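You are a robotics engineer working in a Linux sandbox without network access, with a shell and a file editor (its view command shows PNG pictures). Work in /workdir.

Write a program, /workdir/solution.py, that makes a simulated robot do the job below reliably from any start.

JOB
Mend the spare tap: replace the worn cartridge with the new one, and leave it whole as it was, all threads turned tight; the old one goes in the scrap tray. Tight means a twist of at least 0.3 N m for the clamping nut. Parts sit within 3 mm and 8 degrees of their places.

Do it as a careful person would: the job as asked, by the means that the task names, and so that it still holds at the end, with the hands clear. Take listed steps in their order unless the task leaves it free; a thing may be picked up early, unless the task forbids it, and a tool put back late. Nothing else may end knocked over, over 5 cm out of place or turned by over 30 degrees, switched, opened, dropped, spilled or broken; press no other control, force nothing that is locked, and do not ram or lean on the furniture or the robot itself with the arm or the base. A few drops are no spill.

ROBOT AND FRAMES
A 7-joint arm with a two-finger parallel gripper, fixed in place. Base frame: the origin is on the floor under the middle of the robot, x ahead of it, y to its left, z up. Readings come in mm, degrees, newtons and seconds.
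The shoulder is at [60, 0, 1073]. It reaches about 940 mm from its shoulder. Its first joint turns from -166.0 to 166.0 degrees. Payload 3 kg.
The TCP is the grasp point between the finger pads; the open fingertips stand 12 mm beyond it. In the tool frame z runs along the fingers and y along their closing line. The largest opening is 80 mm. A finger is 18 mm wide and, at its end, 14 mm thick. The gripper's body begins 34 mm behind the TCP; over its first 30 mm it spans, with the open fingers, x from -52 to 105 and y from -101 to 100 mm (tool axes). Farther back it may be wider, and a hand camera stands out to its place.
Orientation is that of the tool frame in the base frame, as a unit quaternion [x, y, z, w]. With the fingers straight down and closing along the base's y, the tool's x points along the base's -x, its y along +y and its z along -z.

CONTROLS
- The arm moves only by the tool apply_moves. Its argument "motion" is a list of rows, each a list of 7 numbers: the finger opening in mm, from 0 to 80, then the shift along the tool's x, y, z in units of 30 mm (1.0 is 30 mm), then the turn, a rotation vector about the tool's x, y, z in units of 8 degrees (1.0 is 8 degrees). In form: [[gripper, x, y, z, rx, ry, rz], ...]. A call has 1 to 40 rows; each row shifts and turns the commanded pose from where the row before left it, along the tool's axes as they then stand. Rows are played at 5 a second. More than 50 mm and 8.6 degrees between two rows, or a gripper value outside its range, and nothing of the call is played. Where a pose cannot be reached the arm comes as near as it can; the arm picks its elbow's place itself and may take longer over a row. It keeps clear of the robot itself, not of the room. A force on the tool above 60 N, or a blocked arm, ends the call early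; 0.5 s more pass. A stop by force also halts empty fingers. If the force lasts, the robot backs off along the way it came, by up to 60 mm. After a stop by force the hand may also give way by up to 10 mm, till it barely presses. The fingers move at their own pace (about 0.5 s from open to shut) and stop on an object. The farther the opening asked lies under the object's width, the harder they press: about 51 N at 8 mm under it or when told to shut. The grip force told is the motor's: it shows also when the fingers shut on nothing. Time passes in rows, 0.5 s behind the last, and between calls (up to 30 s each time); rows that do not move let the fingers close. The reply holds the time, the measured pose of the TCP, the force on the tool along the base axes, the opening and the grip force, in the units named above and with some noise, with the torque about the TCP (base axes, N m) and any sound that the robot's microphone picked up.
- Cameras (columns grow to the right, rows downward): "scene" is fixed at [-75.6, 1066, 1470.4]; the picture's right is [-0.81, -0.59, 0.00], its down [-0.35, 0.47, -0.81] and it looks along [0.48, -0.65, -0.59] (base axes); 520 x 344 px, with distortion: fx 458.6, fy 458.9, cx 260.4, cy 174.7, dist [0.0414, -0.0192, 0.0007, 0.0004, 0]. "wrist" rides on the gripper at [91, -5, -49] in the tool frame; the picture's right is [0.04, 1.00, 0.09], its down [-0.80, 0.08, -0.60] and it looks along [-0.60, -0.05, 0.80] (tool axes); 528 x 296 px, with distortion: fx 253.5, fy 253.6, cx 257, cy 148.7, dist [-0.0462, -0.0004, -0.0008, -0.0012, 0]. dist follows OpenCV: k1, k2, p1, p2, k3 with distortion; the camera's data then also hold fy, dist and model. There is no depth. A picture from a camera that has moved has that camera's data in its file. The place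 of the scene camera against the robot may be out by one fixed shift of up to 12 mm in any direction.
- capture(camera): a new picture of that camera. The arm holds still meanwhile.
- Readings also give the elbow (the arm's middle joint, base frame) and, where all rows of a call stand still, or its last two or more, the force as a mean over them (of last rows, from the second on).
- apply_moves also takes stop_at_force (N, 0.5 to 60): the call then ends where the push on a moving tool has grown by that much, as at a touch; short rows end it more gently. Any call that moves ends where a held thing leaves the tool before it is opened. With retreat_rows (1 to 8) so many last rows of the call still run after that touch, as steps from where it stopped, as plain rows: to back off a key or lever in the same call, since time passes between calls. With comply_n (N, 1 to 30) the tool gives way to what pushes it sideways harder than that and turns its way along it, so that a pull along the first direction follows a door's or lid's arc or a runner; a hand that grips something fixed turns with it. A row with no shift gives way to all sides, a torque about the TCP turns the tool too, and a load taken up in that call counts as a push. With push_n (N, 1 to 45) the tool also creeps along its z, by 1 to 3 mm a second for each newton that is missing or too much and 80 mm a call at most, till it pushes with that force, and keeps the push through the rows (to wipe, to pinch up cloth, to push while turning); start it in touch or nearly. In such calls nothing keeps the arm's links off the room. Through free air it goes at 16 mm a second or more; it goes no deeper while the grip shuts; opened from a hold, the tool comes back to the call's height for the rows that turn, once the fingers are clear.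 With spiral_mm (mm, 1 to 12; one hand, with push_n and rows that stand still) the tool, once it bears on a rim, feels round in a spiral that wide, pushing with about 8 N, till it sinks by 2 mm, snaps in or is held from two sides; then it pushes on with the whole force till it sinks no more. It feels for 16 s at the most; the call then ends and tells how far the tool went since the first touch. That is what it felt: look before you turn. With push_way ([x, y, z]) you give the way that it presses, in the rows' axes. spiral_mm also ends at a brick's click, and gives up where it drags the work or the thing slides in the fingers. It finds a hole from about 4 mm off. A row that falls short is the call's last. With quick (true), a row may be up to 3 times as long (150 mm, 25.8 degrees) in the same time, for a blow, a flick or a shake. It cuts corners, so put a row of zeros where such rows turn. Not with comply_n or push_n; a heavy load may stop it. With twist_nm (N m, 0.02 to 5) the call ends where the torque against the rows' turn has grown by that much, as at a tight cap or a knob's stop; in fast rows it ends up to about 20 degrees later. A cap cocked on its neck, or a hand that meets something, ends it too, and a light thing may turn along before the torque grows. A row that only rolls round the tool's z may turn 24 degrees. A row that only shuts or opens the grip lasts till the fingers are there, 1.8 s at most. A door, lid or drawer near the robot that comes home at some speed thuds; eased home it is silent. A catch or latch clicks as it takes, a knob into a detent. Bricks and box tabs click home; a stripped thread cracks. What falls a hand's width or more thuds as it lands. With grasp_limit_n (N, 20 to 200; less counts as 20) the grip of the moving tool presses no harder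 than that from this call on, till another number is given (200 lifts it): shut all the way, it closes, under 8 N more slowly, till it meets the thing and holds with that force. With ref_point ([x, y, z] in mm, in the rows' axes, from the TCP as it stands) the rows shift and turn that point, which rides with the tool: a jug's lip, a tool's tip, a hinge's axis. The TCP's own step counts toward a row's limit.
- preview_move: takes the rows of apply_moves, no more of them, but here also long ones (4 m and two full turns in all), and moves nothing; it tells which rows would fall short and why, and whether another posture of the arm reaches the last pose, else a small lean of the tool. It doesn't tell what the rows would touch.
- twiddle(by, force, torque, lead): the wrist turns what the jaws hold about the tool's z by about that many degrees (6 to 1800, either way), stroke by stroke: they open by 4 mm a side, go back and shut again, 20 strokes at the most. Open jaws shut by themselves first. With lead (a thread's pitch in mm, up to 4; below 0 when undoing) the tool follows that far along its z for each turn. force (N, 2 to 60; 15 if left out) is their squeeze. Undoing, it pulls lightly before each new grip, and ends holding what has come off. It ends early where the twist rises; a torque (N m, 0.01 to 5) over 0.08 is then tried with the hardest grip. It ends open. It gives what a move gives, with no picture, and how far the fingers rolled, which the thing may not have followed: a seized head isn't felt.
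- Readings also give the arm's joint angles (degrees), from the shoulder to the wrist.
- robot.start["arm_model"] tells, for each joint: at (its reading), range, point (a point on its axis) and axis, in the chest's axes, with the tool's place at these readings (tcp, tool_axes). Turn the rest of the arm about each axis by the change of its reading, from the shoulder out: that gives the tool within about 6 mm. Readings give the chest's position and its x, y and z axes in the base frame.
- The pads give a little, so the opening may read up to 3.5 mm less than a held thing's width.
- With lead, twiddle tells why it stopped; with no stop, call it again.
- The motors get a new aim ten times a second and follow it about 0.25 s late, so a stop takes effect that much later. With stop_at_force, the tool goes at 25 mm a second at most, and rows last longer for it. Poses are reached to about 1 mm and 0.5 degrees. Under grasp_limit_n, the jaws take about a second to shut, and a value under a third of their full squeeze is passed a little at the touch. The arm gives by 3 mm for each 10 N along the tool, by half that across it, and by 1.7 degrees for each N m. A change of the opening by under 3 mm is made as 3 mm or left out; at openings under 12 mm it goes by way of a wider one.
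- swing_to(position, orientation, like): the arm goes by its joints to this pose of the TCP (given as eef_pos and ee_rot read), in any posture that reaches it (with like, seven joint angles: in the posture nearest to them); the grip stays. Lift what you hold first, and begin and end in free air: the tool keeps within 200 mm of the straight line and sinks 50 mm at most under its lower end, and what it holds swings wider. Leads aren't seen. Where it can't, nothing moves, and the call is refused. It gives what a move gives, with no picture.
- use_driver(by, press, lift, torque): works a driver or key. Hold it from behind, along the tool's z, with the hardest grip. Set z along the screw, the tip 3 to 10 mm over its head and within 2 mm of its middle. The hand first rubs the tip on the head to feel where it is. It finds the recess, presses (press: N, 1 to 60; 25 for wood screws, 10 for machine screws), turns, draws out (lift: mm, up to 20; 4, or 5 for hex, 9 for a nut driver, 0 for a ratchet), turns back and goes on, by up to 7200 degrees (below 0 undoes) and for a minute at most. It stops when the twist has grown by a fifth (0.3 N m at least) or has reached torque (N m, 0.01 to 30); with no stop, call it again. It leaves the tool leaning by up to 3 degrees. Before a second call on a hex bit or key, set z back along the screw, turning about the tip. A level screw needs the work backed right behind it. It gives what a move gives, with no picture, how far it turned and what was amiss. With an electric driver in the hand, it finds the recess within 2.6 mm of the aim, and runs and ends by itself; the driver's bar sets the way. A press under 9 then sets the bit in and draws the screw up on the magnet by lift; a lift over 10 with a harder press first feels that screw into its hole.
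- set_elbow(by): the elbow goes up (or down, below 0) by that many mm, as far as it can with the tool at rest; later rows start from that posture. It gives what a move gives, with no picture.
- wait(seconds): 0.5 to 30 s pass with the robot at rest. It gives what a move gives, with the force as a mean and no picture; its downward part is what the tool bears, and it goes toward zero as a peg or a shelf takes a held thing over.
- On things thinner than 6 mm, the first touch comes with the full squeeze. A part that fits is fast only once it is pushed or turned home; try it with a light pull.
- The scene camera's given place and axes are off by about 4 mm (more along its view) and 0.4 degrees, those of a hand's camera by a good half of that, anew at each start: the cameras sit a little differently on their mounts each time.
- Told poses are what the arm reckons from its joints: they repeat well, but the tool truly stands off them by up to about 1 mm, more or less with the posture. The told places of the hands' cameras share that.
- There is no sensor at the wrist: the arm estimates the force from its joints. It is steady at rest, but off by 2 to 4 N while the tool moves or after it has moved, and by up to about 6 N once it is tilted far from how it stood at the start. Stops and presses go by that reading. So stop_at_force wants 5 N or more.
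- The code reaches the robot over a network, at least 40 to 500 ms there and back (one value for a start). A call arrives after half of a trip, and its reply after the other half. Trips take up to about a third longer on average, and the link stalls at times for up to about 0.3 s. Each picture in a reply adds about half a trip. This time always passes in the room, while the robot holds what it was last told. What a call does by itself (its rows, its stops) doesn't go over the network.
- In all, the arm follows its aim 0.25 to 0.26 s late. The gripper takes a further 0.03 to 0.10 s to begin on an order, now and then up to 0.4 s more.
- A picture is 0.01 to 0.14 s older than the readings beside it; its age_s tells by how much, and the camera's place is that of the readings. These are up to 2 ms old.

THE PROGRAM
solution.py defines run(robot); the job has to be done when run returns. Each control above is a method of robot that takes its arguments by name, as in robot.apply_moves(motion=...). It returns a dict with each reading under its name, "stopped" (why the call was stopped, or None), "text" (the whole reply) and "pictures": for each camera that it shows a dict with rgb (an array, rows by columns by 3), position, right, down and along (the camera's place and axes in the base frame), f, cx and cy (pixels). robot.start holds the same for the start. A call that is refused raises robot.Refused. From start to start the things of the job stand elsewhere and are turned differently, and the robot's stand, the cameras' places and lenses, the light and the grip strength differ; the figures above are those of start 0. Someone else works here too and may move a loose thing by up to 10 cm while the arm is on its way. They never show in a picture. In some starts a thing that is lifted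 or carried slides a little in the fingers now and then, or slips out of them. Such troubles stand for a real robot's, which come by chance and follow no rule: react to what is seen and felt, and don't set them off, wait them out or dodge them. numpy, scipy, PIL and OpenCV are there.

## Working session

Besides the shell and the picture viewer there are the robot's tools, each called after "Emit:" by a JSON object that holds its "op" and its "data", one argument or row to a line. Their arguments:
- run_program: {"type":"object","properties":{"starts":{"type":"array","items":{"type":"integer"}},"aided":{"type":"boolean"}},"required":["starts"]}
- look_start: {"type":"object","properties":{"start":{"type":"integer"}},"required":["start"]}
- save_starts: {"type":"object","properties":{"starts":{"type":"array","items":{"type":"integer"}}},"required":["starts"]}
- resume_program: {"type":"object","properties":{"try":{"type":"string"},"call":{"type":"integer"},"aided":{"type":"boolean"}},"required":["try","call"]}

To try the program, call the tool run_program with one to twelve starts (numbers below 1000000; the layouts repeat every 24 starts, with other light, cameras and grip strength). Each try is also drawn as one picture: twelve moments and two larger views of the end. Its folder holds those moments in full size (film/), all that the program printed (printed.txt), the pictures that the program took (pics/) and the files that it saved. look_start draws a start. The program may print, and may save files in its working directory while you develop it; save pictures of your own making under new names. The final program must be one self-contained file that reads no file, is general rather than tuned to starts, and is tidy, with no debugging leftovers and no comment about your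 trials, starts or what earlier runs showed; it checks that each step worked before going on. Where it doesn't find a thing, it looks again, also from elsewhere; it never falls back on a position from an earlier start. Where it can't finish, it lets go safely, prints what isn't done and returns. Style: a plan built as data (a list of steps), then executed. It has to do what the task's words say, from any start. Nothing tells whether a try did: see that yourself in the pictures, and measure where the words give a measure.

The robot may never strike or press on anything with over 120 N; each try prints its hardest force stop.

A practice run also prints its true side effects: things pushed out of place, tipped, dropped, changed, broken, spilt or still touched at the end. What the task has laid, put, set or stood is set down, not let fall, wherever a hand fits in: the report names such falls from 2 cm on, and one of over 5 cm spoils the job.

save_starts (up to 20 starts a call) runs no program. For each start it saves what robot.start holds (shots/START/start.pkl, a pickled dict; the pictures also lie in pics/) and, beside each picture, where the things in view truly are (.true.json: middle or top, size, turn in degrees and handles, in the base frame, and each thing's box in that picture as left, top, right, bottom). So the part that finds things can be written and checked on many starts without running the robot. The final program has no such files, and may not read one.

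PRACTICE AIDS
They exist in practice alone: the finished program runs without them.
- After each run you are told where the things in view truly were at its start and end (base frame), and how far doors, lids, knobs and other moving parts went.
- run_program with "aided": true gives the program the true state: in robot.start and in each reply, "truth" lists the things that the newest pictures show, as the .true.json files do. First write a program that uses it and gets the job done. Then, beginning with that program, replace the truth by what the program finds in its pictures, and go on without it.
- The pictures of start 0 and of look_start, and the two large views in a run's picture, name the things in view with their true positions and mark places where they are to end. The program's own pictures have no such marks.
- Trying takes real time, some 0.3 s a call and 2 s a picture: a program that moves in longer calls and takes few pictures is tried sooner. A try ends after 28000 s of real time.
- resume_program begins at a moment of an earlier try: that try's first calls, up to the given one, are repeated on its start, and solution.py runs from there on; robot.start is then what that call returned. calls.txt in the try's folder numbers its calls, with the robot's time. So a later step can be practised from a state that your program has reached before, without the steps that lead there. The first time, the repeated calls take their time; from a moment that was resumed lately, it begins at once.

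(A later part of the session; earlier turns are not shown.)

```bash
cd /workdir/dev; cat src/70_worker.py
```

```text
# ---------------------------------------------------------------- looking, taking and setting down

@dataclass(frozen=True)
class Grasp:
    hand: Pose
    width: float
    room: float


def backed(hand, distance=65.0):
    return hand.shifted(-distance * hand.axes[:, 2])


def column(hand):
    """Poses on the hand's way straight up."""
    return [hand.shifted(UP * height) for height in (0.0, 45.0, 90.0)]


def approach(hand):
    """Poses on the hand's way out from a thing."""
    return [hand, backed(hand, 30.0), *column(backed(hand))]


class Worker:
    """The arm with its camera, what it knows of the bench and what it holds."""

    PLAY = 16.0     # how much wider than a thing the fingers open
    SURE = 0.38     # the least match at which a thing counts as seen

    def __init__(self, robot):
        self.robot, self.arm = robot, Arm(robot)
        self.mount = self.arm.pose.inverse() @ View(robot.start["pictures"]["wrist"]).told
        self.camera_error = np.zeros(6)
        self.bench = self.held = self.grip = None

    def held_lumps(self):
        """What is in the fingers, in the hand's frame."""
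        return [self.grip.world(self.bench.size * lump) for lump in self.held.shape.lumps] if self.held else []

    def has_room(self, hands, least):
        boxes = hand_boxes(round(max(self.arm.opening, self.arm.width))) + list(map(Box.around, self.held_lumps()))
        return self.bench.room(hands, boxes, self.bench.obstacles(self.held)) >= least

    def travel(self, goal):
        """Goes up, across at a height that clears everything, and down."""
        here = self.arm.pose
        for height in max(here.origin[2], goal.origin[2]) + np.arange(0.0, 320.0, 12.0):
            corners = [replace(pose, origin=at_height(pose.origin, height)) for pose in (here, goal)]
            across, down = between(*corners, 20.0, self.arm.wound), between(corners[1], goal, 20.0)
            if self.has_room(across, 18.0) and self.has_room(down, 2.0):
                return self.arm.move(*corners, goal)
        raise Trouble("there is no free way for the hand")

    def picture(self):
        view = View(self.robot.capture(camera="wrist")["pictures"]["wrist"])
        view.remount(self.camera_error)
        for lump in [box.corners for box in hand_boxes(round(self.arm.width))[:4]] + self.held_lumps():
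            view.cover(self.arm.pose.world(lump))
        return view

    def look(self, target, heading, distance, lean=0.0):
        """A view of the target, from as near to that heading, distance and lean as the hand can go."""
        if not self.held:
            self.arm.opening = 80.0
        changes = grid(span(120.0, 15.0), [0.0, 40.0, 80.0, 140.0], span(30.0, 10.0))
        for swing, farther, tip in changes[np.argsort(np.abs(changes) @ [1.0, 0.35, 1.6])]:
            axes = hand_down(heading + swing, lean + tip)
            hand = Pose(target - axes @ self.mount.world(np.array([0.0, -0.12, 1.0]) * (distance + farther)), axes)
            if in_reach(hand) and self.has_room(column(hand), 25.0):
                self.travel(hand)
                return self.picture()
        raise Trouble("the camera cannot be brought near")

    def look_round(self, swing=0.0):
        """Views of the tap and the table from several sides."""
        tap = self.bench.tap
        stations = (((110.0, 200.0, 0.0), 0.0, 370.0, 15.0), ((140.0, -80.0, 0.0), 15.0, 370.0, 15.0),
                    ((0.0, 0.0, 45.0), -45.0, 280.0, 0.0), ((0.0, 0.0, 45.0), 45.0, 280.0, 0.0),
                    ((0.0, 0.0, 45.0), 135.0, 280.0, 0.0), ((100.0, 170.0, 0.0), 130.0, 350.0, 10.0))
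        return [self.look(tap.world(target), tap.heading + heading + swing, distance, lean)
                for target, heading, distance, lean in stations]

    def take_stock(self, views):
        """Charts the table anew and notes where the loose things are."""
        bench = self.bench
        views = [bench.shade(view, bench.tap.origin) for view in views]
        bench.chart(views)
        for kind in dict.fromkeys([TRAY, NEW, *bench.places]):
            if kind is self.held or bench.mounted(kind):
                continue
            if kind not in bench.places or match(views, kind, bench.size, bench.places[kind]) < 0.3:
                for pose in bench.sightings(views, kind)[:1]:
                    bench.places[kind] = pose
        return views

    def guesses(self, kind):
        """Where to look for a thing: where it was, and then wherever views from afar suggest."""
        if kind in self.bench.places:
            yield self.bench.places[kind]
        for swing in (0.0, 35.0):
            print(f"looking for the {kind.name}")
            yield from self.bench.sightings(self.take_stock(self.look_round(swing)), kind)[:3]

    def locate(self, kind):
        """Finds a loose thing, and measures its pose from three sides."""
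        bench = self.bench
        for guess in self.guesses(kind):
            point = kind.middle(guess, bench.size)
            swings = np.array([110.0, 0.0, -110.0]) * (1.0 if self.arm.wound > 0.0 else -1.0)
            views = [bench.shade(self.look(point, wrist_middle(point) + swing, 200.0), point) for swing in swings]
            mark, pose = bench.recognise(views, kind, point)
            if mark > self.SURE:
                bench.places[kind] = pose
                return pose
        raise Trouble(f"the {kind.name} is nowhere to be seen")

    def still_there(self, kind):
        views, size = [self.picture()], self.bench.size
        pose = best_near(views, kind, size, [self.bench.places[kind]], grid(span(2.0, 0.5), span(2.0, 0.5), [0.0]))[0]
        return match(views, kind, size, pose) > 0.25

    def grasps(self, kind, grips, leans):
        """The ways to take a loose thing as it lies."""
        bench, pose = self.bench, self.bench.places[kind]
        obstacles = bench.obstacles(kind)
        own = pose.world(bench.size * kind.shape.skin[len(kind.shape.lumps[0]):])
        floor = pose.world(bench.size * kind.shape.skin)[:, 2].min()
        level = 15.0 < pose.tilt < 165.0
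        headings = heading_of(pose.axes[:, 2]) + np.array([0.0, 180.0]) if level else pose.heading + np.arange(0, 360, 10)
        for (height, width), heading, lean in product(grips, headings, leans):
            boxes = hand_boxes(round(width * bench.size + self.PLAY))
            hand = Pose(pose.world(UP * height * bench.size), hand_down(heading, lean))
            hand = hand.shifted(UP * max(0.0, floor + 2.5 - hand.world(boxes[0].corners)[:, 2].min()))
            if in_reach(hand) and in_reach(backed(hand)) and bench.room(approach(hand)[:2], boxes, own) > 2.0:
                room = bench.room(approach(hand), boxes, obstacles)
                if room > 2.0:
                    yield Grasp(hand, width * bench.size, room)

    def close_on(self, kind, width):
        self.arm.fingers(0.0)
        if abs(self.arm.width + 1.0 - width) > 5.0:
            self.arm.fingers(width + self.PLAY)
            raise Trouble(f"the fingers did not close on the {kind.name}")
        grip = self.arm.pose.inverse() @ self.bench.places[kind]
        self.held, self.grip = kind, grip.shifted([0.0, -kind.middle(grip, self.bench.size)[1], 0.0])

    def take(self, kind, grasp):
        """Picks a loose thing up, unless it has been moved meanwhile; tells whether it did."""
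        self.arm.opening = grasp.width + self.PLAY
        self.travel(backed(grasp.hand))
        if not self.still_there(kind):
            return False
        self.arm.close_in(grasp.hand)
        self.close_on(kind, grasp.width)
        self.arm.move(backed(grasp.hand), step=12.0)
        return True

    def let_go(self):
        self.bench.places[self.held] = self.arm.pose @ self.grip
        self.held = None
        self.arm.fingers(self.arm.width + self.PLAY)
        self.arm.move(backed(self.arm.pose), step=12.0)

    def set_down(self, point, lean):
        """Sets the held thing down, if the hand has room and the place looks as expected; tells whether it did."""
        bench, kind = self.bench, self.held
        boxes, obstacles = hand_boxes(round(self.arm.width + self.PLAY)), bench.obstacles(kind)
        in_tray, others = bench.holds(TRAY, point), KDTree(obstacles[:, :2])
        options = []
        for swing in span(180.0, 15.0):
            pose = bench.resting(kind, hand_down(facing(self.arm.pose) + swing, lean) @ self.grip.axes, point)
            hand = pose @ self.grip.inverse()
            if in_reach(hand) and in_reach(hand.shifted(UP * 110.0)):
                apart = 30.0 if in_tray else others.query(pose.world(bench.size * kind.shape.skin)[:, :2])[0].min()
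                room = min(apart, bench.room(approach(hand) + column(hand), boxes, obstacles))
                options += [(room - abs(swing) / 20.0, hand)] if room > 5.0 else []
        if not options:
            return False
        hand = max(options, key=lambda option: option[0])[1]
        self.travel(hand.shifted(UP * 90.0))
        if not (self.still_there(TRAY) if in_tray else self.looks_bare(point)):
            self.take_stock(self.look_round())
            raise Trouble("things on the table have been moved")
        self.arm.move(hand.shifted(UP * 22.0), step=15.0)
        if not self.arm.touch(32.0):
            raise Trouble(f"nothing bears the {kind.name}")
        self.let_go()
        return True

    def looks_bare(self, point):
        view = self.bench.shade(self.picture(), point)
        points = point + grid(span(27.0, 3.0), span(27.0, 3.0), [0.0])
        return np.mean(view.shows(points) & ~view.bare(points)) < 0.08

    def best_lean(self, kind, grip):
        """How far from standing a thing gripped this way can be set down, and the hand's lean for that."""
        options = []
        for lean in np.arange(-45.0, 76.0, 2.5):
            pose = self.bench.resting(kind, hand_down(0.0, lean) @ grip.axes, SHOULDER)
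            if self.bench.room([pose @ grip.inverse()], hand_boxes(80)[2:], np.zeros((0, 3))) > 20.0:
                options.append((pose.tilt if pose.tilt < 45.0 else 45.0 + abs(pose.tilt - 90.0), lean))
        return min(options)

    def park(self):
        """Stands the held thing on a free spot."""
        lean = self.best_lean(self.held, self.grip)[1]
        if not any(self.set_down(spot, lean) for spot in self.bench.free_spots(self.held)):
            raise Trouble(f"there is no free spot for the {self.held.name}")

    def take_somehow(self, kind):
        """Picks a thing up in the way that lets it be stood up best."""
        pose = self.bench.places[kind]
        grasps = list(self.grasps(kind, kind.grips, np.arange(-35.0, 61.0, 5.0)))
        if not grasps:
            raise Trouble(f"the fingers cannot get at the {kind.name}")
        return self.take(kind, min(grasps, key=lambda grasp: self.best_lean(kind, grasp.hand.inverse() @ pose)[0]
                                   - min(grasp.room, 15.0) - 0.1 * grasp.hand.tilt))

    def fetch(self, kind, seat):
        """Picks a thing up squarely, so that it can go on its seat; it is first moved or righted if need be."""
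        for _ in range(6):
            if self.held:
                self.park()
            pose = self.locate(kind)
            grasps = [grasp for grasp in self.grasps(kind, kind.grips[:1], [0.0]) if pose.tilt < 5.0 and grasp.room > 5.0
                      and (not kind.period or in_reach(seat @ pose.inverse() @ grasp.hand))]
            if not grasps:
                self.take_somehow(kind)
                continue
            front = pose.heading if kind.period else seat.heading
            if self.take(kind, max(grasps, key=lambda grasp: grasp.room - abs(wrap(facing(grasp.hand) - front)) / 20.0)):
                return
        raise Trouble(f"the {kind.name} could not be picked up")
```

```bash
cd /workdir/dev; cat src/80_job.py; cat dbg.py; cat ed.py
```

```text
# ---------------------------------------------------------------- the steps of the repair

class Fitter(Worker):
    """Each step can be begun again from wherever trouble has left things."""

    def __init__(self, robot):
        super().__init__(robot)
        self.seats = {}

    def find_tap(self):
        """Finds the tap, the table's height, the wrist camera's true place and the loose things."""
        for guess in likely_taps([View(self.robot.capture(camera="scene")["pictures"]["scene"])]):
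            self.bench = Bench(guess, 1.0)
            views = self.look_round()
            poses = [guess @ Pose.upright(UP * 0.0, angle) for angle in span(8.0, 2.0)]
            tap = best_near(views[2:5], TAP, 1.0, poses, grid(span(36.0, 4.0), span(36.0, 4.0), span(24.0, 4.0)))[0]
            self.fit_board(views, tap, 5.0)
            if match(views, TAP, self.bench.size, self.bench.tap) > self.SURE:
                break
        else:
            raise Trouble("the tap is nowhere to be seen")
        self.take_stock(views)
        self.fit_board(views, self.bench.tap.shifted(UP * (self.feel_table() - self.bench.table)), 0.02)
        self.take_stock(views)

    def feel_table(self):
        self.arm.opening = 0.0
        for spot, swing in product(self.bench.free_spots(None), (0.0, 45.0, 90.0)):
            hand = Pose(spot + UP * (FINGERTIP + 5.0), hand_down(self.bench.tap.heading + swing))
            if in_reach(hand) and self.has_room(column(hand), 20.0):
                self.travel(hand.shifted(UP * 70.0))
                if self.looks_bare(spot) and self.arm.touch(95.0):
                    table = self.arm.height - FINGERTIP
                    self.arm.rise(60.0)
                    return table
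        raise Trouble("the table was not felt")

    def fit_board(self, views, tap, height_spread):
        def arrange(numbers):
            for view in views:
                view.remount(self.camera_error + numbers[:6])
            pose = Pose.upright(tap.origin + numbers[6:9], tap.heading + numbers[9])
            return [(view, BOARD, pose, 1.0 + numbers[10]) for view in views]

        spread = [2.5, 2.5, 3.0, 0.3, 0.3, 0.3, 5.0, 5.0, height_spread, 3.0, 0.04]
        numbers = fit_lines(arrange, spread, (8.0, 6.0, 4.0, 3.0, 2.0, 1.5, 1.5))
        self.bench = Bench(*arrange(numbers)[0][2:])
        self.camera_error = self.camera_error + numbers[:6]

    def over(self, foot, height, swing=0.0):
        """The hand on the tap's axis, that far over the foot of a part."""
        tap = self.bench.tap
        middle = wrist_middle(tap.origin)
        heading = middle + np.clip(wrap(tap.heading - middle) + swing, -130.0, 130.0)
        return Pose(at_height(tap.origin, foot.origin[2] + height), hand_down(heading))

    def feel(self, kind, press=False):
        """Feels from above whether and how high a part sits on the tap; it may first press it home."""
        seat = self.seat_of(kind)
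        self.arm.opening, top = np.array(kind.top) * self.bench.size + [0.0, FINGERTIP]
        hand = self.over(seat, top + kind.entry + 12.0)
        self.travel(hand)
        self.arm.trim(hand)
        self.arm.touch(kind.entry + 22.0)
        if press and self.arm.height - top - seat.origin[2] > -2.5:
            self.arm.work(-25.0, 46.0)
        felt = seat.shifted(UP * (self.arm.height - top - seat.origin[2]))
        self.arm.rise(30.0)
        if felt.origin[2] < seat.origin[2] - (2.5 if kind in self.seats else 6.0):
            raise Trouble(f"the {kind.name} is not on the tap")
        self.bench.places[kind] = felt
        return felt

    def grip_mounted(self, kind, swing=0.0):
        """Grips a part on the tap; returns how far the grip shows the tap's axis to be off."""
        height, width = np.array(kind.grips[0]) * self.bench.size
        hand = self.over(self.bench.places[kind], height, swing)
        self.arm.opening = width + self.PLAY
        self.travel(backed(hand, 45.0))
        self.arm.close_in(hand)
        before = self.arm.force
        self.close_on(kind, width)
        closing = self.arm.pose.axes[:, 1] * [1.0, 1.0, 0.0]
        return closing * (closing @ (self.arm.pose.origin - hand.origin + 0.15 * (self.arm.force - before)))

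    def find_axis(self, kind):
        """Centres the tap's axis by gripping a round part from two sides."""
        for swing in (90.0, 0.0):
            self.bench.tap = self.bench.tap.shifted(self.grip_mounted(kind, swing))
            self.let_go()

    def lift_off(self, kind):
        clear = self.arm.pose.shifted(UP * (kind.entry + 18.0))
        if not self.arm.work(16.0, 50.0):
            raise Trouble(f"the {kind.name} is stuck")
        self.arm.move(clear, step=6.0)
        if self.arm.width < 10.0:
            raise Trouble(f"the fingers slid off the {kind.name}")

    def pull_off(self, kind):
        """Pulls a push-fitted part off the tap."""
        if self.bench.mounted(kind) and not self.held:
            self.seats.setdefault(kind, self.feel(kind))
            self.grip_mounted(kind, 180.0 if kind is HANDLE else 0.0)
            self.lift_off(kind)

    def put_aside(self, kind):
        if self.held:
            self.park()
        else:
            self.locate(kind)

    def regrip_nut(self, way):
        """Opens, rolls back as far as the wrist goes and grips the nut again."""
        height, width = np.array(NUT.grips[0]) * self.bench.size
        self.held = None
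        self.arm.fingers(width + self.PLAY)
        self.arm.roll(self.arm.roll_left(-way))
        self.arm.trim(replace(self.over(self.bench.places[NUT], height), axes=hand_down(facing(self.arm.pose))))
        self.close_on(NUT, width)

    def turn_nut(self, way, step, **options):
        """One stroke; tells whether the twist ended it."""
        before = self.arm.wound
        stopped = self.arm.roll(self.arm.roll_left(way), step, **options)
        sunk = min(PITCH * (before - self.arm.wound) / 360.0, self.standing_proud(NUT) + 0.5)
        self.bench.places[NUT] = self.bench.places[NUT].shifted(-UP * sunk)
        return stopped

    def unscrew(self, kind):
        if self.bench.mounted(kind) and not self.held:
            self.seats.setdefault(kind, self.feel(kind))
            self.grip_mounted(kind, -90.0)
            for _ in range(14):
                self.turn_nut(-1, 16.0)
                if self.arm.work(3.0, 9.0, 4.5):
                    return self.lift_off(kind)
                self.regrip_nut(-1)
            raise Trouble("the nut does not come off")

    def scrap(self, kind):
        if not self.held:
            self.locate(kind)
            self.take_somehow(kind)
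        if not self.set_down(self.bench.places[TRAY].origin, self.best_lean(kind, self.grip)[1]):
            raise Trouble("the hand cannot get at the tray")

    def seat_of(self, kind):
        """Where a part belongs: as high as it was felt before it came off."""
        kind = WORN if kind is NEW else kind
        height = self.seats[kind].origin[2] - self.bench.table if kind in self.seats else SEATS[kind] * self.bench.size
        return self.bench.tap.shifted(UP * height)

    def standing_proud(self, kind):
        """How far a part on the tap is over its seat."""
        pose = self.arm.pose @ self.grip if kind is self.held else self.bench.places[kind]
        return pose.origin[2] - self.seat_of(kind).origin[2]

    def offer_up(self, kind, snug):
        """Fetches a part and lowers it on the tap till it is no more than snug over its seat."""
        seat = self.seat_of(kind)
        self.fetch(kind, seat)
        if not kind.period:
            seat = replace(seat, axes=self.over(seat, 0.0).axes @ self.grip.axes)
        hand = (seat @ self.grip.inverse()).shifted(UP * (kind.entry * self.bench.size + 5.0))
        self.travel(hand.shifted(UP * 20.0))
        self.arm.close_in(hand, 0.5)
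        self.arm.touch(kind.entry + 12.0)
        if self.standing_proud(kind) > snug:
            self.arm.stay(push_n=10.0, spiral_mm=3.0)
            self.arm.stay(6, push_n=2.0)
        if self.standing_proud(kind) > snug:
            self.arm.rise(kind.entry + 10.0, 5.0)
            raise Trouble(f"the {kind.name} does not go on")

    def press_on(self, kind, snug):
        self.offer_up(kind, snug)
        self.arm.work(-20.0, 12.0)
        self.let_go()
        self.feel(kind, press=True)
        if self.standing_proud(kind) > 1.2:
            raise Trouble(f"the {kind.name} is not home")

    def screw_on(self, kind, snug):
        self.offer_up(kind, snug)
        self.bench.places[kind] = self.arm.pose @ self.grip
        for _ in range(10):
            self.regrip_nut(1)
            self.arm.rise(-2.5)
            if self.turn_nut(1, 12.0, twist_nm=0.4):
                break
        for _ in range(2):
            self.regrip_nut(1)
            self.arm.roll(30.0, 1.0, twist_nm=0.5)
            self.arm.stay()
            self.arm.stay()
            self.arm.fingers(58.0)
            self.arm.stay()
        self.let_go()
        self.feel(kind)

    def stand_clear(self):
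        self.travel(self.over(self.bench.tap, 290.0))


PLAN = [
    ("find the tap and the loose things", Fitter.find_tap),
    ("pull the handle off", Fitter.pull_off, HANDLE),
    ("put the handle aside", Fitter.put_aside, HANDLE),
    ("find the tap's axis", Fitter.find_axis, DOME),
    ("pull the dome off", Fitter.pull_off, DOME),
    ("put the dome aside", Fitter.put_aside, DOME),
    ("unscrew the nut", Fitter.unscrew, NUT),
    ("put the nut aside", Fitter.put_aside, NUT),
    ("find the scrap tray", Fitter.locate, TRAY),
    ("pull the worn cartridge out", Fitter.pull_off, WORN),
    ("put it in the scrap tray", Fitter.scrap, WORN),
    ("press the new cartridge in", Fitter.press_on, NEW, 19.0),
    ("screw the nut tight", Fitter.screw_on, NUT, 7.0),
    ("press the dome on", Fitter.press_on, DOME, 8.0),
    ("press the handle on", Fitter.press_on, HANDLE, 10.0),
    ("take the hand away", Fitter.stand_clear),
]


def run(robot):
    fitter = Fitter(robot)
    for title, action, *arguments in PLAN:
        action(fitter, *arguments)


# ---- development hooks
import pickle, time, functools, traceback
LOG=open('log.txt','w'); TRUTH={}; N=[0]; STACK=[]; KEEP=True
np.set_printoptions(precision=1,suppress=True,linewidth=200)
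def log(*a): print(*a,file=LOG,flush=True)
_print=print
def print(*a,**k):
    _print(*a,**k)
    if 'file' not in k: _print('PRINT',*a,file=LOG,flush=True)
_call=Arm.call
def _logged(self,control,**kw):
    try: return _call(self,control,**kw)
    finally:
        o=self.reply; N[0]+=1
        keys=('clock','eef_pos','ee_rot','force:','torque','width','grip_force','joint','elbow','chest','mean')
        ex=[l[:110].replace('the force on the tool changed by as much as was asked','force').split('; the comm')[0] for l in o['text'].split('\n') if not l.startswith(keys)]
        log('    #%d'%N[0],*[f'{k[:4]}={len(v) if k=="motion" else v}' for k,v in kw.items()],'t%.0f'%o['clock'],o['eef_pos'],'h%.0f q%.0f l%.1f'%(facing(self.pose),self.wound,180-self.pose.tilt),'F',np.round(self.force).astype(int).tolist(),'Tz',o['torque'][2],'w',o['width'],round(o['grip_force']),*ex)
Arm.call=_logged
NAMES={'handle':'mixer handle','dome':'dome cover','nut':'clamping nut'}
def true_pose(kind,size):
    t=TRUTH.get(NAMES.get(kind.name,kind.name))
    if not t: return None,None
    off={'handle':34.9*size,'new cartridge':1.1,'worn cartridge':1.1}.get(kind.name,0); H={'handle':35.5,'dome':24.9,'nut':13.4,'scrap tray':21/size}.get(kind.name,59.5)*size
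    return Pose.upright(at_height(np.array(t['centre'])-off*toward(t['yaw']-90),(t['centre'][2]+sum(t['foot_top_z']))/3-H/2),t['yaw']-90),t['tilt']
def show(v):
    if isinstance(v,Kind): return v.name
    if isinstance(v,Pose): return '%s h%.1f t%.0f'%(v.origin,v.heading,v.tilt)
    if isinstance(v,Grasp): return 'G(%s f%.0f room %.0f)'%(show(v.hand),facing(v.hand),v.room)
    if isinstance(v,(list,tuple)): return '' if v and isinstance(v[0],View) else '('+', '.join(map(show,v[:3]))+')'
    if isinstance(v,float): return '%.2f'%v
    return str(v)
def trace(cls,name,after=None):
    f=getattr(cls,name,None)
    if f is None: return
    @functools.wraps(f)
    def g(self,*a,**k):
        STACK.append(name); t=time.process_time()
        if cls is not Bench: log('>',name,*map(show,a))
        try: r=f(self,*a,**k)
        finally: STACK.pop()
        if r is not None or after: log('<',name,show(a[1]) if cls is Bench else '',show(r),after(self,a,r) if after else '','cpu%.0f'%(time.process_time()-t))
        return r
    setattr(cls,name,g)
    for i,s in enumerate(PLAN):
        if s[1] is f: PLAN[i]=(s[0],g,*s[2:])
def versus(w,kind,pose):
    p,t=true_pose(kind,w.bench.size)
    return '' if p is None else 'TRUE-est %s yaw %.1f tilt %s'%(p.origin-pose.origin,wrap(p.heading-pose.heading),t)
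class Spy:
    def __init__(s,r): s.r=r
    def __getattr__(s,n): return getattr(s.r,n)
    def capture(s,**k):
        s.last=s.r.capture(**k); N[0]+=1; s.seen={}
        for t in s.last.pop('truth',None) or []: s.seen.setdefault(t['name'],{}).update(t)
        TRUTH.update(s.seen); return s.last
    def preview_move(s,**k):
        N[0]+=1; o=s.r.preview_move(**k); log('    #%d preview'%N[0],o['text'][:200]); return o
_picture=Worker.picture
def picture(self):
    v=_picture(self)
    if KEEP: pickle.dump(dict(pic=self.robot.last['pictures']['wrist'],truth=self.robot.seen,p=self.arm.pose.origin,R=self.arm.pose.axes,w=self.arm.width,error=self.camera_error,clear=v.clear,tap=(self.bench.tap.origin,self.bench.tap.heading,self.bench.size),places={k.name:(p.origin,p.axes) for k,p in self.bench.places.items()},held=self.held and (self.held.name,self.grip.origin,self.grip.axes)),open('%03d_%s.pkl'%(N[0],STACK[-1] if STACK else 'x'),'wb'))
    if self.held and self.robot.seen: log('  HELD',self.held.name,versus(self,self.held,self.arm.pose@self.grip))
    return v
Worker.picture=picture
for n in 'find_tap pull_off put_aside unscrew scrap press_on screw_on tighten offer_up take take_somehow park still_there looks_bare look_round grip_mounted recover take_off twist slid check_tray'.split(): trace(Fitter,n)
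trace(Fitter,'locate',lambda w,a,r:versus(w,a[0],r))
trace(Fitter,'feel',lambda w,a,r:'proud %.1f'%w.standing_proud(a[0]) if a[0] in w.seats or a[0] is NEW else 'nominal %.1f'%((r.origin[2]-w.bench.table)/w.bench.size))
trace(Fitter,'find_axis',lambda w,a,r:versus(w,DOME,w.bench.tap.shifted(UP*97*w.bench.size)))
trace(Fitter,'fit_board',lambda w,a,r:'%s %s size %.3f cam %s'%(show(w.bench.tap),versus(w,DOME,w.bench.places[DOME]),w.bench.size,w.camera_error))
trace(Bench,'recognise')
_proud=Fitter.standing_proud
def _p(self,kind):
    r=_proud(self,kind); log('  proud %.1f'%r); return r
Fitter.standing_proud=_p
_run=run
def run(robot):
    try: _run(Spy(robot))
    except Exception: log(traceback.format_exc()); _print(traceback.format_exc()[-150:])
    log('CPU',time.process_time())
import re,glob
def F(n): return glob.glob(f'/workdir/dev/src/{n}_*.py')[0] if isinstance(n,int) else '/workdir/dev/'+n
def sub(n,a,b):
    s=open(F(n)).read(); assert s.count(a)==1,(s.count(a),a); open(F(n),'w').write(s.replace(a,b))
def fn(n,name,text):
    """replace (or delete) a function or method"""
    s=open(F(n)).read(); m=re.search(r'^( *)def %s\(.*\n(?:(?:\1 +.*)?\n)*'%name,s,re.M); assert m,name
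    tail=m.group(0)[len(m.group(0).rstrip('\n')):]
    open(F(n),'w').write(s[:m.start()]+(text.strip('\n')+tail if text else '')+s[m.end():])
```

```bash
cd /workdir; ls; ls dev; ls -d */ | head -30; cat dev/dv.py; cat dev/x1.py; cat dev/mont.py
```

```text
__pycache__
dev
pics
runs
shots
solution.py
start0
c1.py
cal.pkl
cal0.npy
dbg.py
dv.py
e1.py
e2.py
e3.py
e4.py
e5.py
e6.py
e7.py
e8.py
ed.py
g1.py
g2.py
g3.py
g4.py
lib0.py
mk.sh
mont.py
src
t1.py
t2.py
t3.py
t4.py
vis0.py
x1.py
__pycache__/
dev/
pics/
runs/
shots/
start0/
import glob,pickle,json,sys,time
for _f in sorted(glob.glob('/workdir/dev/src/*.py')): exec(compile(open(_f).read(),_f,'exec'))
def load(f):
    d=pickle.load(open(f,'rb')); v=View(d['pic']); v.hand=Pose(d['p'],d['R']); [v.cover(v.hand.world(b.corners)) for b in hand_boxes(round(d.get('w',80)))[:4]]; v.remount(d.get('error',np.zeros(6))); v.clear=d.get('clear',v.clear); v.d=d; v.truth=d['truth']; v.name=f; return v
def views(run,tag): return [load(f) for f in sorted(glob.glob(f'/workdir/runs/{run}/[0-9]*[0-9]_{tag}.pkl'))]
def truth(s):
    T={}
    for c in('scene','wrist'):
        for t in json.load(open(f'/workdir/shots/{s}/pics/000_{c}.true.json'))['things']: T.setdefault(t['name'],{}).update(t)
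    return T
def tap_truth(s):
    T=truth(s); tz=(T['scrap tray']['top'][2]-3.8+T['new cartridge']['foot_top_z'][0])/2
    return Pose.upright(at_height(T['dome cover']['centre'],tz),T['dome cover']['yaw']-90),(T['mixer handle']['size'][1]+T['mixer handle']['foot_top_z'][1]-tz)/(112.5+159.6)
def overlay(v,items,half=60,sc=3,at=None):
    c=np.nan_to_num(v.project(items[0][1].world([0,0,12]) if at is None else at)); M=np.array([[sc,0,sc*(half-c[0])],[0,sc,sc*(half-c[1])]])
    im=cv2.warpAffine(v.rgb,M,(2*half*sc,)*2,flags=cv2.INTER_CUBIC); im=np.clip(im*min(2,130/(1+np.median(v.grey))),0,255).astype(np.uint8)
    for sh,pose,size in items:
        p,n=v.lines_of(sh,pose,size)
        for q in v.project(pose.world(p*size)): cv2.circle(im,tuple(np.int32((M@np.r_[q,1])*8)),7,(0,255,0),-1,cv2.LINE_AA,3)
    return im
def sheet(ims,cols,f='/tmp/a.png'):
    ims=list(ims)
    while len(ims)%cols: ims.append(ims[0]*0)
    cv2.imwrite(f,np.vstack([np.hstack(ims[i:i+cols]) for i in range(0,len(ims),cols)])[:,:,::-1])
np.set_printoptions(precision=2,suppress=True,linewidth=180)
def run(robot):
    robot=Spy(robot); arm=Arm(robot); arm.opening=0
    def yaw():
        robot.capture(camera='wrist'); return robot.seen.get('clamping nut',{}).get('yaw')
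    def series(n,a):
        o=[]
        for i in range(n): arm.roll(a,2); o.append(arm.reply['torque'][2])
        _print(o,arm.reply['grip_force'],yaw(),'heard' in arm.reply['text'])
    arm.fingers(58); arm.roll(arm.roll_left(-1)); series(6,4)
    for g in (20,30,200):
        arm.fingers(0,grasp_limit_n=g); series(8,4); arm.fingers(58); series(3,4)
    arm.fingers(0); series(10,-.5); series(5,-4)
import sys,pickle,cv2,numpy as np
# mont.py out cols scale files...  (file may be name:x0,y0,x1,y1)
out,cols,sc=sys.argv[1],int(sys.argv[2]),float(sys.argv[3])
ims=[]
for f in sys.argv[4:]:
    box=None
    if ':' in f: f,b=f.split(':'); box=list(map(int,b.split(',')))
    im=pickle.load(open(f,'rb'))['pic']['rgb'][:,:,::-1] if f.endswith('pkl') else cv2.imread(f)
    if box: im=im[box[1]:box[3],box[0]:box[2]]
    im=cv2.resize(np.ascontiguousarray(im),None,fx=sc,fy=sc,interpolation=cv2.INTER_CUBIC if sc>1 else cv2.INTER_AREA)
    cv2.putText(im,'/'.join(f.split('/')[-2:])[-28:],(3,12),0,0.4,(0,255,255),1)
    ims.append(im)
H=max(i.shape[0] for i in ims);W=max(i.shape[1] for i in ims)
ims=[np.pad(i,((0,H-i.shape[0]),(0,W-i.shape[1]),(0,0))) for i in ims]
while len(ims)%cols: ims.append(ims[0]*0)
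cv2.imwrite(out,np.vstack([np.hstack(ims[i:i+cols]) for i in range(0,len(ims),cols)]))
```

View /workdir/start0/pics/000_scene.png

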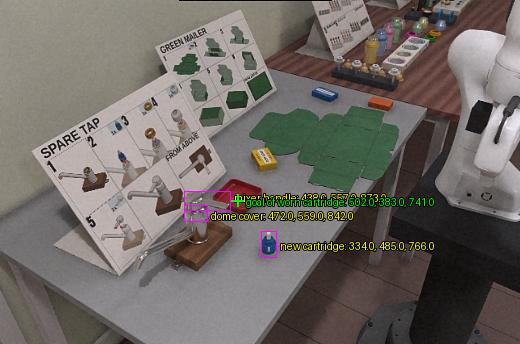

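```bash
cd /workdir; ls runs | tail -30
```

```text
004_start0
005_start0
006_start0
007_start0
008_start0
009_start0
010_start6
011_start1
011_start2
011_start3
011_start4
012_start1
012_start2
012_start4
012_start5
012_start7
012_start8
013_start2
013_start5
014_start10
014_start2
014_start5
015_start2
016_start2
017_start2
018_start10
018_start2
018_start5
019_start2
020_start10
```

```bash
cd /workdir/runs/018_start10; ls | head -60; grep -v '^    #' log.txt | cut -c1-170 | head -120
```

```text
003_look_round.pkl
005_look_round.pkl
007_look_round.pkl
009_look_round.pkl
011_look_round.pkl
013_look_round.pkl
015_looks_bare.pkl
034_looks_bare.pkl
064_looks_bare.pkl
123_looks_bare.pkl
129_locate.pkl
131_locate.pkl
133_locate.pkl
148_still_there.pkl
154_locate.pkl
156_locate.pkl
158_locate.pkl
160_still_there.pkl
165_looks_bare.pkl
171_locate.pkl
173_locate.pkl
175_locate.pkl
177_still_there.pkl
202_locate.pkl
204_locate.pkl
206_locate.pkl
208_still_there.pkl
278_locate.pkl
280_locate.pkl
282_locate.pkl
284_still_there.pkl
309_locate.pkl
311_locate.pkl
313_locate.pkl
315_still_there.pkl
calls.txt
film
film.png
log.txt
pics
printed.txt
solution.py
> find_tap
> look_round
< look_round    cpu0
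> fit_board  [618. 120. 740.] h-170.0 t0 5.00
< fit_board  None [618.8 122.3 743.4] h-167.6 t0 TRUE-est [ 0.2  0.7 -2.1] yaw 0.6 tilt 0 size 0.999 cam [-0.6  2.1  1.7 -0.1  0.1  0. ] cpu0
< recognise scrap tray (0.71, [485.9  38.  742.6] h81.9 t0)  cpu1
< recognise new cartridge (0.50, [556.  205.8 743.1] h-42.3 t0)  cpu2
> looks_bare [598.3 -40.9 743.4]
< looks_bare  True  cpu0
> fit_board  [618.8 122.3 741.9] h-167.6 t0 0.02
< fit_board  None [618.7 122.4 741.9] h-167.6 t0 TRUE-est [ 0.3  0.6 -0.7] yaw 0.6 tilt 0 size 1.000 cam [-1.   1.   2.9 -0.2  0.1  0. ] cpu0
< recognise scrap tray (0.71, [485.8  37.9 741. ] h81.9 t0)  cpu1
< recognise new cartridge (0.51, [555.9 205.8 741.7] h-42.0 t0)  cpu2
> pull_off handle
> feel handle
< feel  [618.7 122.4 865.8] h-167.6 t0 nominal 123.9 cpu0
> grip_mounted handle 180.00
< grip_mounted  [-0.   0.2  0. ]  cpu0
> put_aside handle
> park
> looks_bare [476.7 162.8 741.9]
  HELD handle TRUE-est [-0.8  0.9 -0. ] yaw 0.4 tilt 0
< looks_bare  True  cpu0
> find_axis dome
> grip_mounted dome 90.00
< grip_mounted  [ 0.1  0.  -0. ]  cpu0
> grip_mounted dome 0.00
< grip_mounted  [-0.1  0.3  0. ]  cpu0
< find_axis  None TRUE-est [ 0.2  0.2 -0.7] yaw 0.6 tilt 0 cpu0
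> pull_off dome
> feel dome
< feel  [618.8 122.8 838.4] h-167.6 t0 nominal 96.5 cpu0
> grip_mounted dome 0.00
< grip_mounted  [-0.  0.  0.]  cpu0
> put_aside dome
> park
> looks_bare [613.1 -37.5 741.9]
  HELD dome TRUE-est [-0.6 -0.1 -0.4] yaw 0.6 tilt 0
< looks_bare  True  cpu0
> unscrew nut
> feel nut
< feel  [618.8 122.8 842.2] h-167.6 t0 nominal 100.3 cpu0
> grip_mounted nut -90.00
< grip_mounted  [0.2 0.1 0. ]  cpu0
  proud 1.2
  proud 2.2
  proud 3.4
  proud 4.2
  proud 5.3
  proud 5.8
> put_aside nut
> park
> looks_bare [531.7 -86.2 741.9]
  HELD nut TRUE-est [-0.   0.6  0. ] yaw -92.4 tilt 0
< looks_bare  True  cpu0
> locate scrap tray
< recognise scrap tray (0.69, [486.3  38.  741.1] h82.0 t0)  cpu0
< locate  [486.3  38.  741.1] h82.0 t0 TRUE-est [0.7 1.  0.1] yaw -0.0 tilt 0 cpu0
> pull_off worn cartridge
> feel worn cartridge
< feel  [618.8 122.8 821.1] h-167.6 t0 nominal 79.2 cpu0
> grip_mounted worn cartridge 0.00
< grip_mounted  [ 0.1 -0.3 -0. ]  cpu0
> scrap worn cartridge
> still_there scrap tray
  HELD worn cartridge TRUE-est [-0.  0. -1.] yaw 0.7 tilt 0
< still_there  True  cpu0
> press_on new cartridge 19.00
> offer_up new cartridge 19.00
> locate new cartridge
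< recognise new cartridge (0.49, [555.7 205.5 741.9] h-155.3 t0)  cpu1
< locate  [555.7 205.5 741.9] h-155.3 t0 TRUE-est [ 0.5  0.2 -0.7] yaw 112.3 tilt 0 cpu1
> take_somehow new cartridge
> take new cartridge G([555.7 205.5 787.9] h4.7 t160 f5 room 7)
> still_there new cartridge
< still_there  True  cpu0
< take  True  cpu0
< take_somehow  True  cpu3
> park
> looks_bare [428.  244.2 741.9]
  HELD new cartridge TRUE-est [ 0.6 -0.  -0.1] yaw 112.1 tilt 1
< looks_bare  True  cpu0
> locate new cartridge
< recognise new cartridge (0.66, [428.9 245.1 741.8] h-57.8 t0)  cpu1
< locate  [428.9 245.1 741.8] h-57.8 t0 TRUE-est [ 0.5 -0.1 -0.5] yaw -1.2 tilt 0 cpu1
> take new cartridge G([428.9 245.1 787.8] h-57.8 t180 f-58 room 30)
> still_there new cartridge
< still_there  True  cpu0
< take  True  cpu0
  proud -0.3
  proud -0.3
> feel new cartridge
  proud 0.0
< feel  [618.8 122.8 821.1] h-167.6 t0 proud 0.0 cpu0
  proud 0.0
> screw_on nut 7.00
> offer_up nut 7.00
> locate nut
< recognise nut (0.79, [531.8 -86.5 741.5] h-2.5 t0)  cpu0
< locate  [531.8 -86.5 741.5] h-2.5 t0 TRUE-est [ 0.2  0.5 -0.2] yaw 72.5 tilt 0 cpu0
> take nut G([531.8 -86.5 756. ] h-122.5 t180 f238 room 26)
> still_there nut
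< still_there  True  cpu0
< take  True  cpu0
  proud 5.6
  proud 5.6
  proud 4.4
  proud 3.5
  proud 2.6
  proud 1.5
  proud 0.4
  proud 0.2
> feel nut
  proud 0.0
< feel  [618.8 122.8 842.2] h-167.6 t0 proud 0.0 cpu0
> press_on dome 8.00
> offer_up dome 8.00
> locate dome
< recognise dome (0.65, [612.5 -37.5 741.8] h-0.0 t0)  cpu0
< locate  [612.5 -37.5 741.8] h-0.0 t0 TRUE-est [-0.5  0.5 -0.2] yaw -167.0 tilt 0 cpu0
```

```bash
cd /workdir/runs/018_start10; awk '/> screw_on/,/> press_on dome/' log.txt | cut -c1-170
```

```text
> screw_on nut 7.00
> offer_up nut 7.00
> locate nut
    #201 moti=16 t467 [520.1, -88.0, 882.3] h105 q-108 l0.2 F [-2, 0, 0] Tz 0.12 w 79.6 0
    #203 moti=17 t472 [536.3, -97.0, 881.6] h215 q2 l0.2 F [0, 0, -1] Tz 0.06 w 79.6 0
    #205 moti=17 t477 [539.5, -77.4, 881.7] h-35 q107 l0.2 F [0, 0, 0] Tz 0.14 w 79.6 0
< recognise nut (0.79, [531.8 -86.5 741.5] h-2.5 t0)  cpu0
< locate  [531.8 -86.5 741.5] h-2.5 t0 TRUE-est [ 0.2  0.5 -0.2] yaw 72.5 tilt 0 cpu0
> take nut G([531.8 -86.5 756. ] h-122.5 t180 f238 room 26)
    #207 moti=17 t482 [531.5, -86.0, 821.0] h237 q23 l0.2 F [-1, 0, 1] Tz 0.21 w 59.8 0
> still_there nut
< still_there  True  cpu0
    #209 moti=13 stop=12.0 t486 [532.7, -86.5, 756.2] h237 q23 l0.2 F [-1, 0, -2] Tz 0.19 w 59.8 0
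    #210 moti=3 t488 [532.6, -86.5, 755.9] h237 q23 l0.2 F [-1, 0, -1] Tz 0.2 w 43.6 58
    #211 moti=6 t490 [530.8, -86.6, 820.9] h237 q22 l0.5 F [-1, 0, -1] Tz 0.06 w 43.6 58
< take  True  cpu0
    #212 moti=18 t494 [619.3, 122.3, 920.3] h193 q-46 l0.4 F [1, 0, -1] Tz 0.0 w 43.6 58
    #213 moti=5 stop=12.0 t496 [619.5, 123.3, 899.9] h192 q-47 l0.3 F [-1, 1, -1] Tz 0.14 w 43.6 58
    #214 moti=1 t497 [619.5, 123.3, 899.7] h192 q-47 l0.3 F [-1, 0, -1] Tz 0.15 w 43.6 58
    #215 moti=1 t498 [618.9, 122.3, 899.5] h192 q-47 l0.3 F [-1, 0, 1] Tz 0.21 w 43.6 59
    #216 moti=1 t499 [618.8, 122.4, 899.4] h192 q-47 l0.3 F [-1, 0, 0] Tz 0.22 w 43.6 58
    #217 moti=1 t500 [619.6, 122.9, 899.6] h193 q-47 l0.2 F [-1, 0, -2] Tz 0.25 w 43.6 58
    #218 moti=25 stop=7.0 t506 [619.8, 122.8, 862.2] h193 q-47 l0.1 F [0, 1, 0] Tz 0.06 w 43.6 58 stopped in row 21: force
  proud 5.6
  proud 5.6
    #219 moti=3 t507 [619.8, 122.8, 862.2] h193 q-47 l0.1 F [0, 1, 1] Tz 0.06 w 60.5 0
    #220 moti=9 t510 [618.9, 124.2, 862.4] h26 q129 l0.3 F [0, 1, 0] Tz 0.04 w 60.5 0
    #221 moti=1 t511 [619.1, 122.0, 862.1] h26 q130 l0.2 F [-2, 0, -1] Tz 0.13 w 60.5 0
    #222 moti=3 t513 [618.9, 122.9, 862.2] h26 q130 l0.2 F [-3, 1, -1] Tz 0.2 w 42.8 58
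    #223 moti=1 t514 [618.9, 122.9, 862.2] h26 q130 l0.2 F [-6, 1, 6] Tz 0.21 w 42.8 58
    #224 moti=23 twis=0.4 t519 [618.9, 122.6, 861.0] h110 q-123 l0.1 F [-5, 1, 4] Tz 0.17 w 42.8 58
  proud 4.4
    #225 moti=3 t522 [618.9, 122.6, 861.0] h110 q-123 l0.1 F [0, 0, 0] Tz 0.15 w 59.8 0
    #226 moti=12 t525 [619.3, 122.4, 859.7] h20 q124 l0.3 F [-1, 0, 0] Tz 0.16 w 59.8 0
    #227 moti=3 t527 [619.0, 122.7, 859.4] h19 q123 l0.3 F [-2, 0, 0] Tz 0.14 w 42.8 58
    #228 moti=1 t528 [619.0, 122.8, 859.4] h19 q123 l0.3 F [-3, -2, 4] Tz 0.14 w 42.8 58
    #229 moti=23 twis=0.4 t533 [618.7, 122.7, 858.3] h110 q-123 l0.1 F [-4, 1, 1] Tz 0.21 w 42.8 57
  proud 3.5
    #230 moti=3 t535 [619.5, 122.2, 857.0] h110 q-123 l0.1 F [-1, 0, -1] Tz 0.15 w 59.8 0
    #231 moti=12 t538 [618.8, 122.3, 857.0] h19 q123 l0.3 F [-1, 1, -1] Tz 0.13 w 59.8 0
    #232 moti=1 t539 [618.5, 122.3, 858.4] h19 q123 l0.3 F [0, 1, 0] Tz 0.08 w 59.8 0
    #233 moti=3 t541 [618.6, 122.8, 858.4] h19 q123 l0.3 F [-1, 1, 0] Tz 0.13 w 42.8 58
    #234 moti=1 t542 [618.6, 122.8, 858.4] h19 q123 l0.3 F [-2, 0, 5] Tz 0.12 w 42.8 58
    #235 moti=23 twis=0.4 t548 [618.9, 122.7, 857.4] h110 q-123 l0.0 F [-3, 0, 3] Tz 0.11 w 42.8 58
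  proud 2.6
    #236 moti=3 t550 [619.0, 122.6, 856.5] h110 q-123 l0.0 F [-1, 1, 0] Tz 0.2 w 59.8 0
    #237 moti=12 t553 [619.3, 122.4, 856.1] h19 q123 l0.4 F [-1, 1, -1] Tz 0.18 w 59.8 0
    #238 moti=1 t554 [618.8, 122.3, 857.3] h19 q123 l0.5 F [0, 1, 0] Tz 0.1 w 59.8 0
    #239 moti=3 t556 [619.0, 122.6, 857.4] h19 q123 l0.5 F [0, 2, -1] Tz 0.12 w 42.8 58
    #240 moti=1 t557 [619.0, 122.6, 857.4] h19 q123 l0.5 F [-2, 1, 4] Tz 0.12 w 42.8 58
    #241 moti=23 twis=0.4 t562 [618.6, 122.6, 856.4] h110 q-123 l0.0 F [-1, 1, 3] Tz 0.06 w 42.8 58
  proud 1.5
    #242 moti=3 t564 [618.8, 122.9, 855.4] h110 q-122 l0.1 F [-1, 1, 0] Tz 0.1 w 59.8 0
    #243 moti=12 t567 [618.9, 122.7, 855.4] h19 q122 l0.4 F [0, 1, 0] Tz 0.05 w 59.8 0
    #244 moti=1 t568 [618.6, 122.9, 856.7] h19 q123 l0.2 F [-1, 0, -1] Tz 0.11 w 59.8 0
    #245 moti=3 t570 [618.6, 122.7, 856.7] h19 q123 l0.2 F [-1, 0, -1] Tz 0.09 w 42.8 58
    #246 moti=1 t571 [618.6, 122.7, 856.7] h19 q123 l0.2 F [-3, -1, 4] Tz 0.11 w 42.8 58
    #247 moti=23 twis=0.4 t576 [618.8, 122.2, 855.6] h111 q-122 l0.1 F [1, -2, 0] Tz 0.13 w 42.8 58
  proud 0.4
    #248 moti=3 t579 [618.8, 122.2, 855.6] h111 q-122 l0.1 F [-2, 0, 0] Tz 0.13 w 59.8 0
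    #249 moti=12 t582 [619.2, 122.4, 854.6] h19 q122 l0.2 F [0, 0, -1] Tz 0.13 w 59.8 0
    #250 moti=1 t583 [618.4, 122.9, 854.5] h19 q122 l0.3 F [0, 0, 0] Tz 0.11 w 59.8 0
    #251 moti=1 t584 [618.4, 123.2, 856.5] h19 q122 l0.2 F [0, 1, 1] Tz -0.05 w 59.8 0
    #252 moti=3 t586 [618.5, 122.7, 856.7] h19 q122 l0.2 F [0, 1, -1] Tz -0.04 w 42.8 58
    #253 moti=1 t587 [618.5, 122.7, 856.7] h19 q122 l0.2 F [-2, 1, 4] Tz -0.01 w 42.8 58
    #254 moti=23 twis=0.4 t591 [618.8, 122.8, 856.3] h-87 q26 l0.1 F [-1, -1, -1] Tz -0.43 w 42.8 57 stopped in row 11: the torque grew by the amount asked
  proud 0.2
    #255 moti=3 t592 [618.8, 122.8, 856.3] h-87 q27 l0.1 F [-1, 0, -1] Tz 0.1 w 59.8 0
    #256 moti=6 t594 [618.6, 123.8, 856.6] h33 q135 l0.3 F [-1, 2, 0] Tz 0.06 w 59.8 0
    #257 moti=1 t596 [619.5, 122.3, 856.2] h33 q135 l0.2 F [-1, -1, -1] Tz 0.19 w 59.8 0
    #258 moti=3 t597 [618.8, 122.7, 855.9] h32 q134 l0.3 F [-1, 0, 0] Tz 0.4 w 42.8 58
    #259 moti=30 twis=0.5 t600 [618.6, 122.6, 855.9] h26 q129 l0.2 F [-1, 1, -1] Tz 0.17 w 42.8 58 stopped in row 8: the torque grew by the amount asked
    #260 moti=2 t602 [618.6, 122.6, 855.9] h27 q129 l0.2 F [-2, 1, -1] Tz -0.06 w 42.8 57
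    #261 moti=2 t603 [618.6, 122.6, 855.9] h27 q129 l0.2 F [-2, 0, -1] Tz -0.12 w 42.8 58
    #262 moti=3 t604 [618.6, 122.6, 855.9] h27 q129 l0.2 F [-2, 1, -1] Tz 0.11 w 58.0 0
    #263 moti=2 t606 [618.6, 122.6, 855.9] h27 q129 l0.2 F [-2, 1, -1] Tz 0.11 w 58.0 0
    #264 moti=3 t607 [618.6, 122.6, 855.9] h27 q129 l0.2 F [-2, 1, -1] Tz 0.11 w 60.8 0
    #265 moti=1 t608 [618.8, 122.4, 856.0] h44 q144 l0.4 F [-1, 0, -1] Tz 0.12 w 60.8 0
    #266 moti=3 t610 [618.6, 122.5, 856.0] h44 q144 l0.3 F [-2, -1, 0] Tz -0.05 w 43.2 58
    #267 moti=30 twis=0.5 t611 [618.6, 122.5, 856.0] h43 q144 l0.4 F [-1, 0, 0] Tz -0.13 w 43.2 58 stopped in row 3: the torque grew by the amount asked
    #268 moti=2 t613 [618.6, 122.5, 856.0] h43 q144 l0.4 F [-1, 0, 0] Tz 0.12 w 43.2 58
    #269 moti=2 t614 [618.5, 122.5, 856.0] h44 q144 l0.3 F [-1, -1, 0] Tz 0.2 w 43.2 58
    #270 moti=3 t616 [618.5, 122.5, 856.0] h44 q144 l0.3 F [-1, 0, 0] Tz 0.08 w 58.3 0
    #271 moti=2 t617 [618.5, 122.5, 856.0] h44 q144 l0.3 F [-1, 0, 0] Tz 0.06 w 58.3 0
    #272 moti=3 t619 [618.5, 122.5, 856.0] h44 q144 l0.3 F [-1, 0, 0] Tz 0.06 w 74.2 0
    #273 moti=6 t621 [618.3, 122.5, 920.9] h44 q149 l0.3 F [-1, 0, -1] Tz 0.09 w 74.2 0
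> feel nut
    #274 moti=31 t628 [618.4, 122.8, 917.7] h192 q-50 l0.2 F [-1, 1, -1] Tz 0.23 w 28.4 0
    #275 moti=30 stop=7.0 t635 [618.4, 122.9, 867.6] h192 q-51 l0.2 F [-1, 1, 0] Tz 0.13 w 28.4 0 stopped in row 28: force
    #276 moti=2 t636 [618.3, 122.6, 897.2] h192 q-50 l0.2 F [-2, -1, 0] Tz -0.01 w 28.4 0
  proud 0.0
< feel  [618.8 122.8 842.2] h-167.6 t0 proud 0.0 cpu0
> press_on dome 8.00
```

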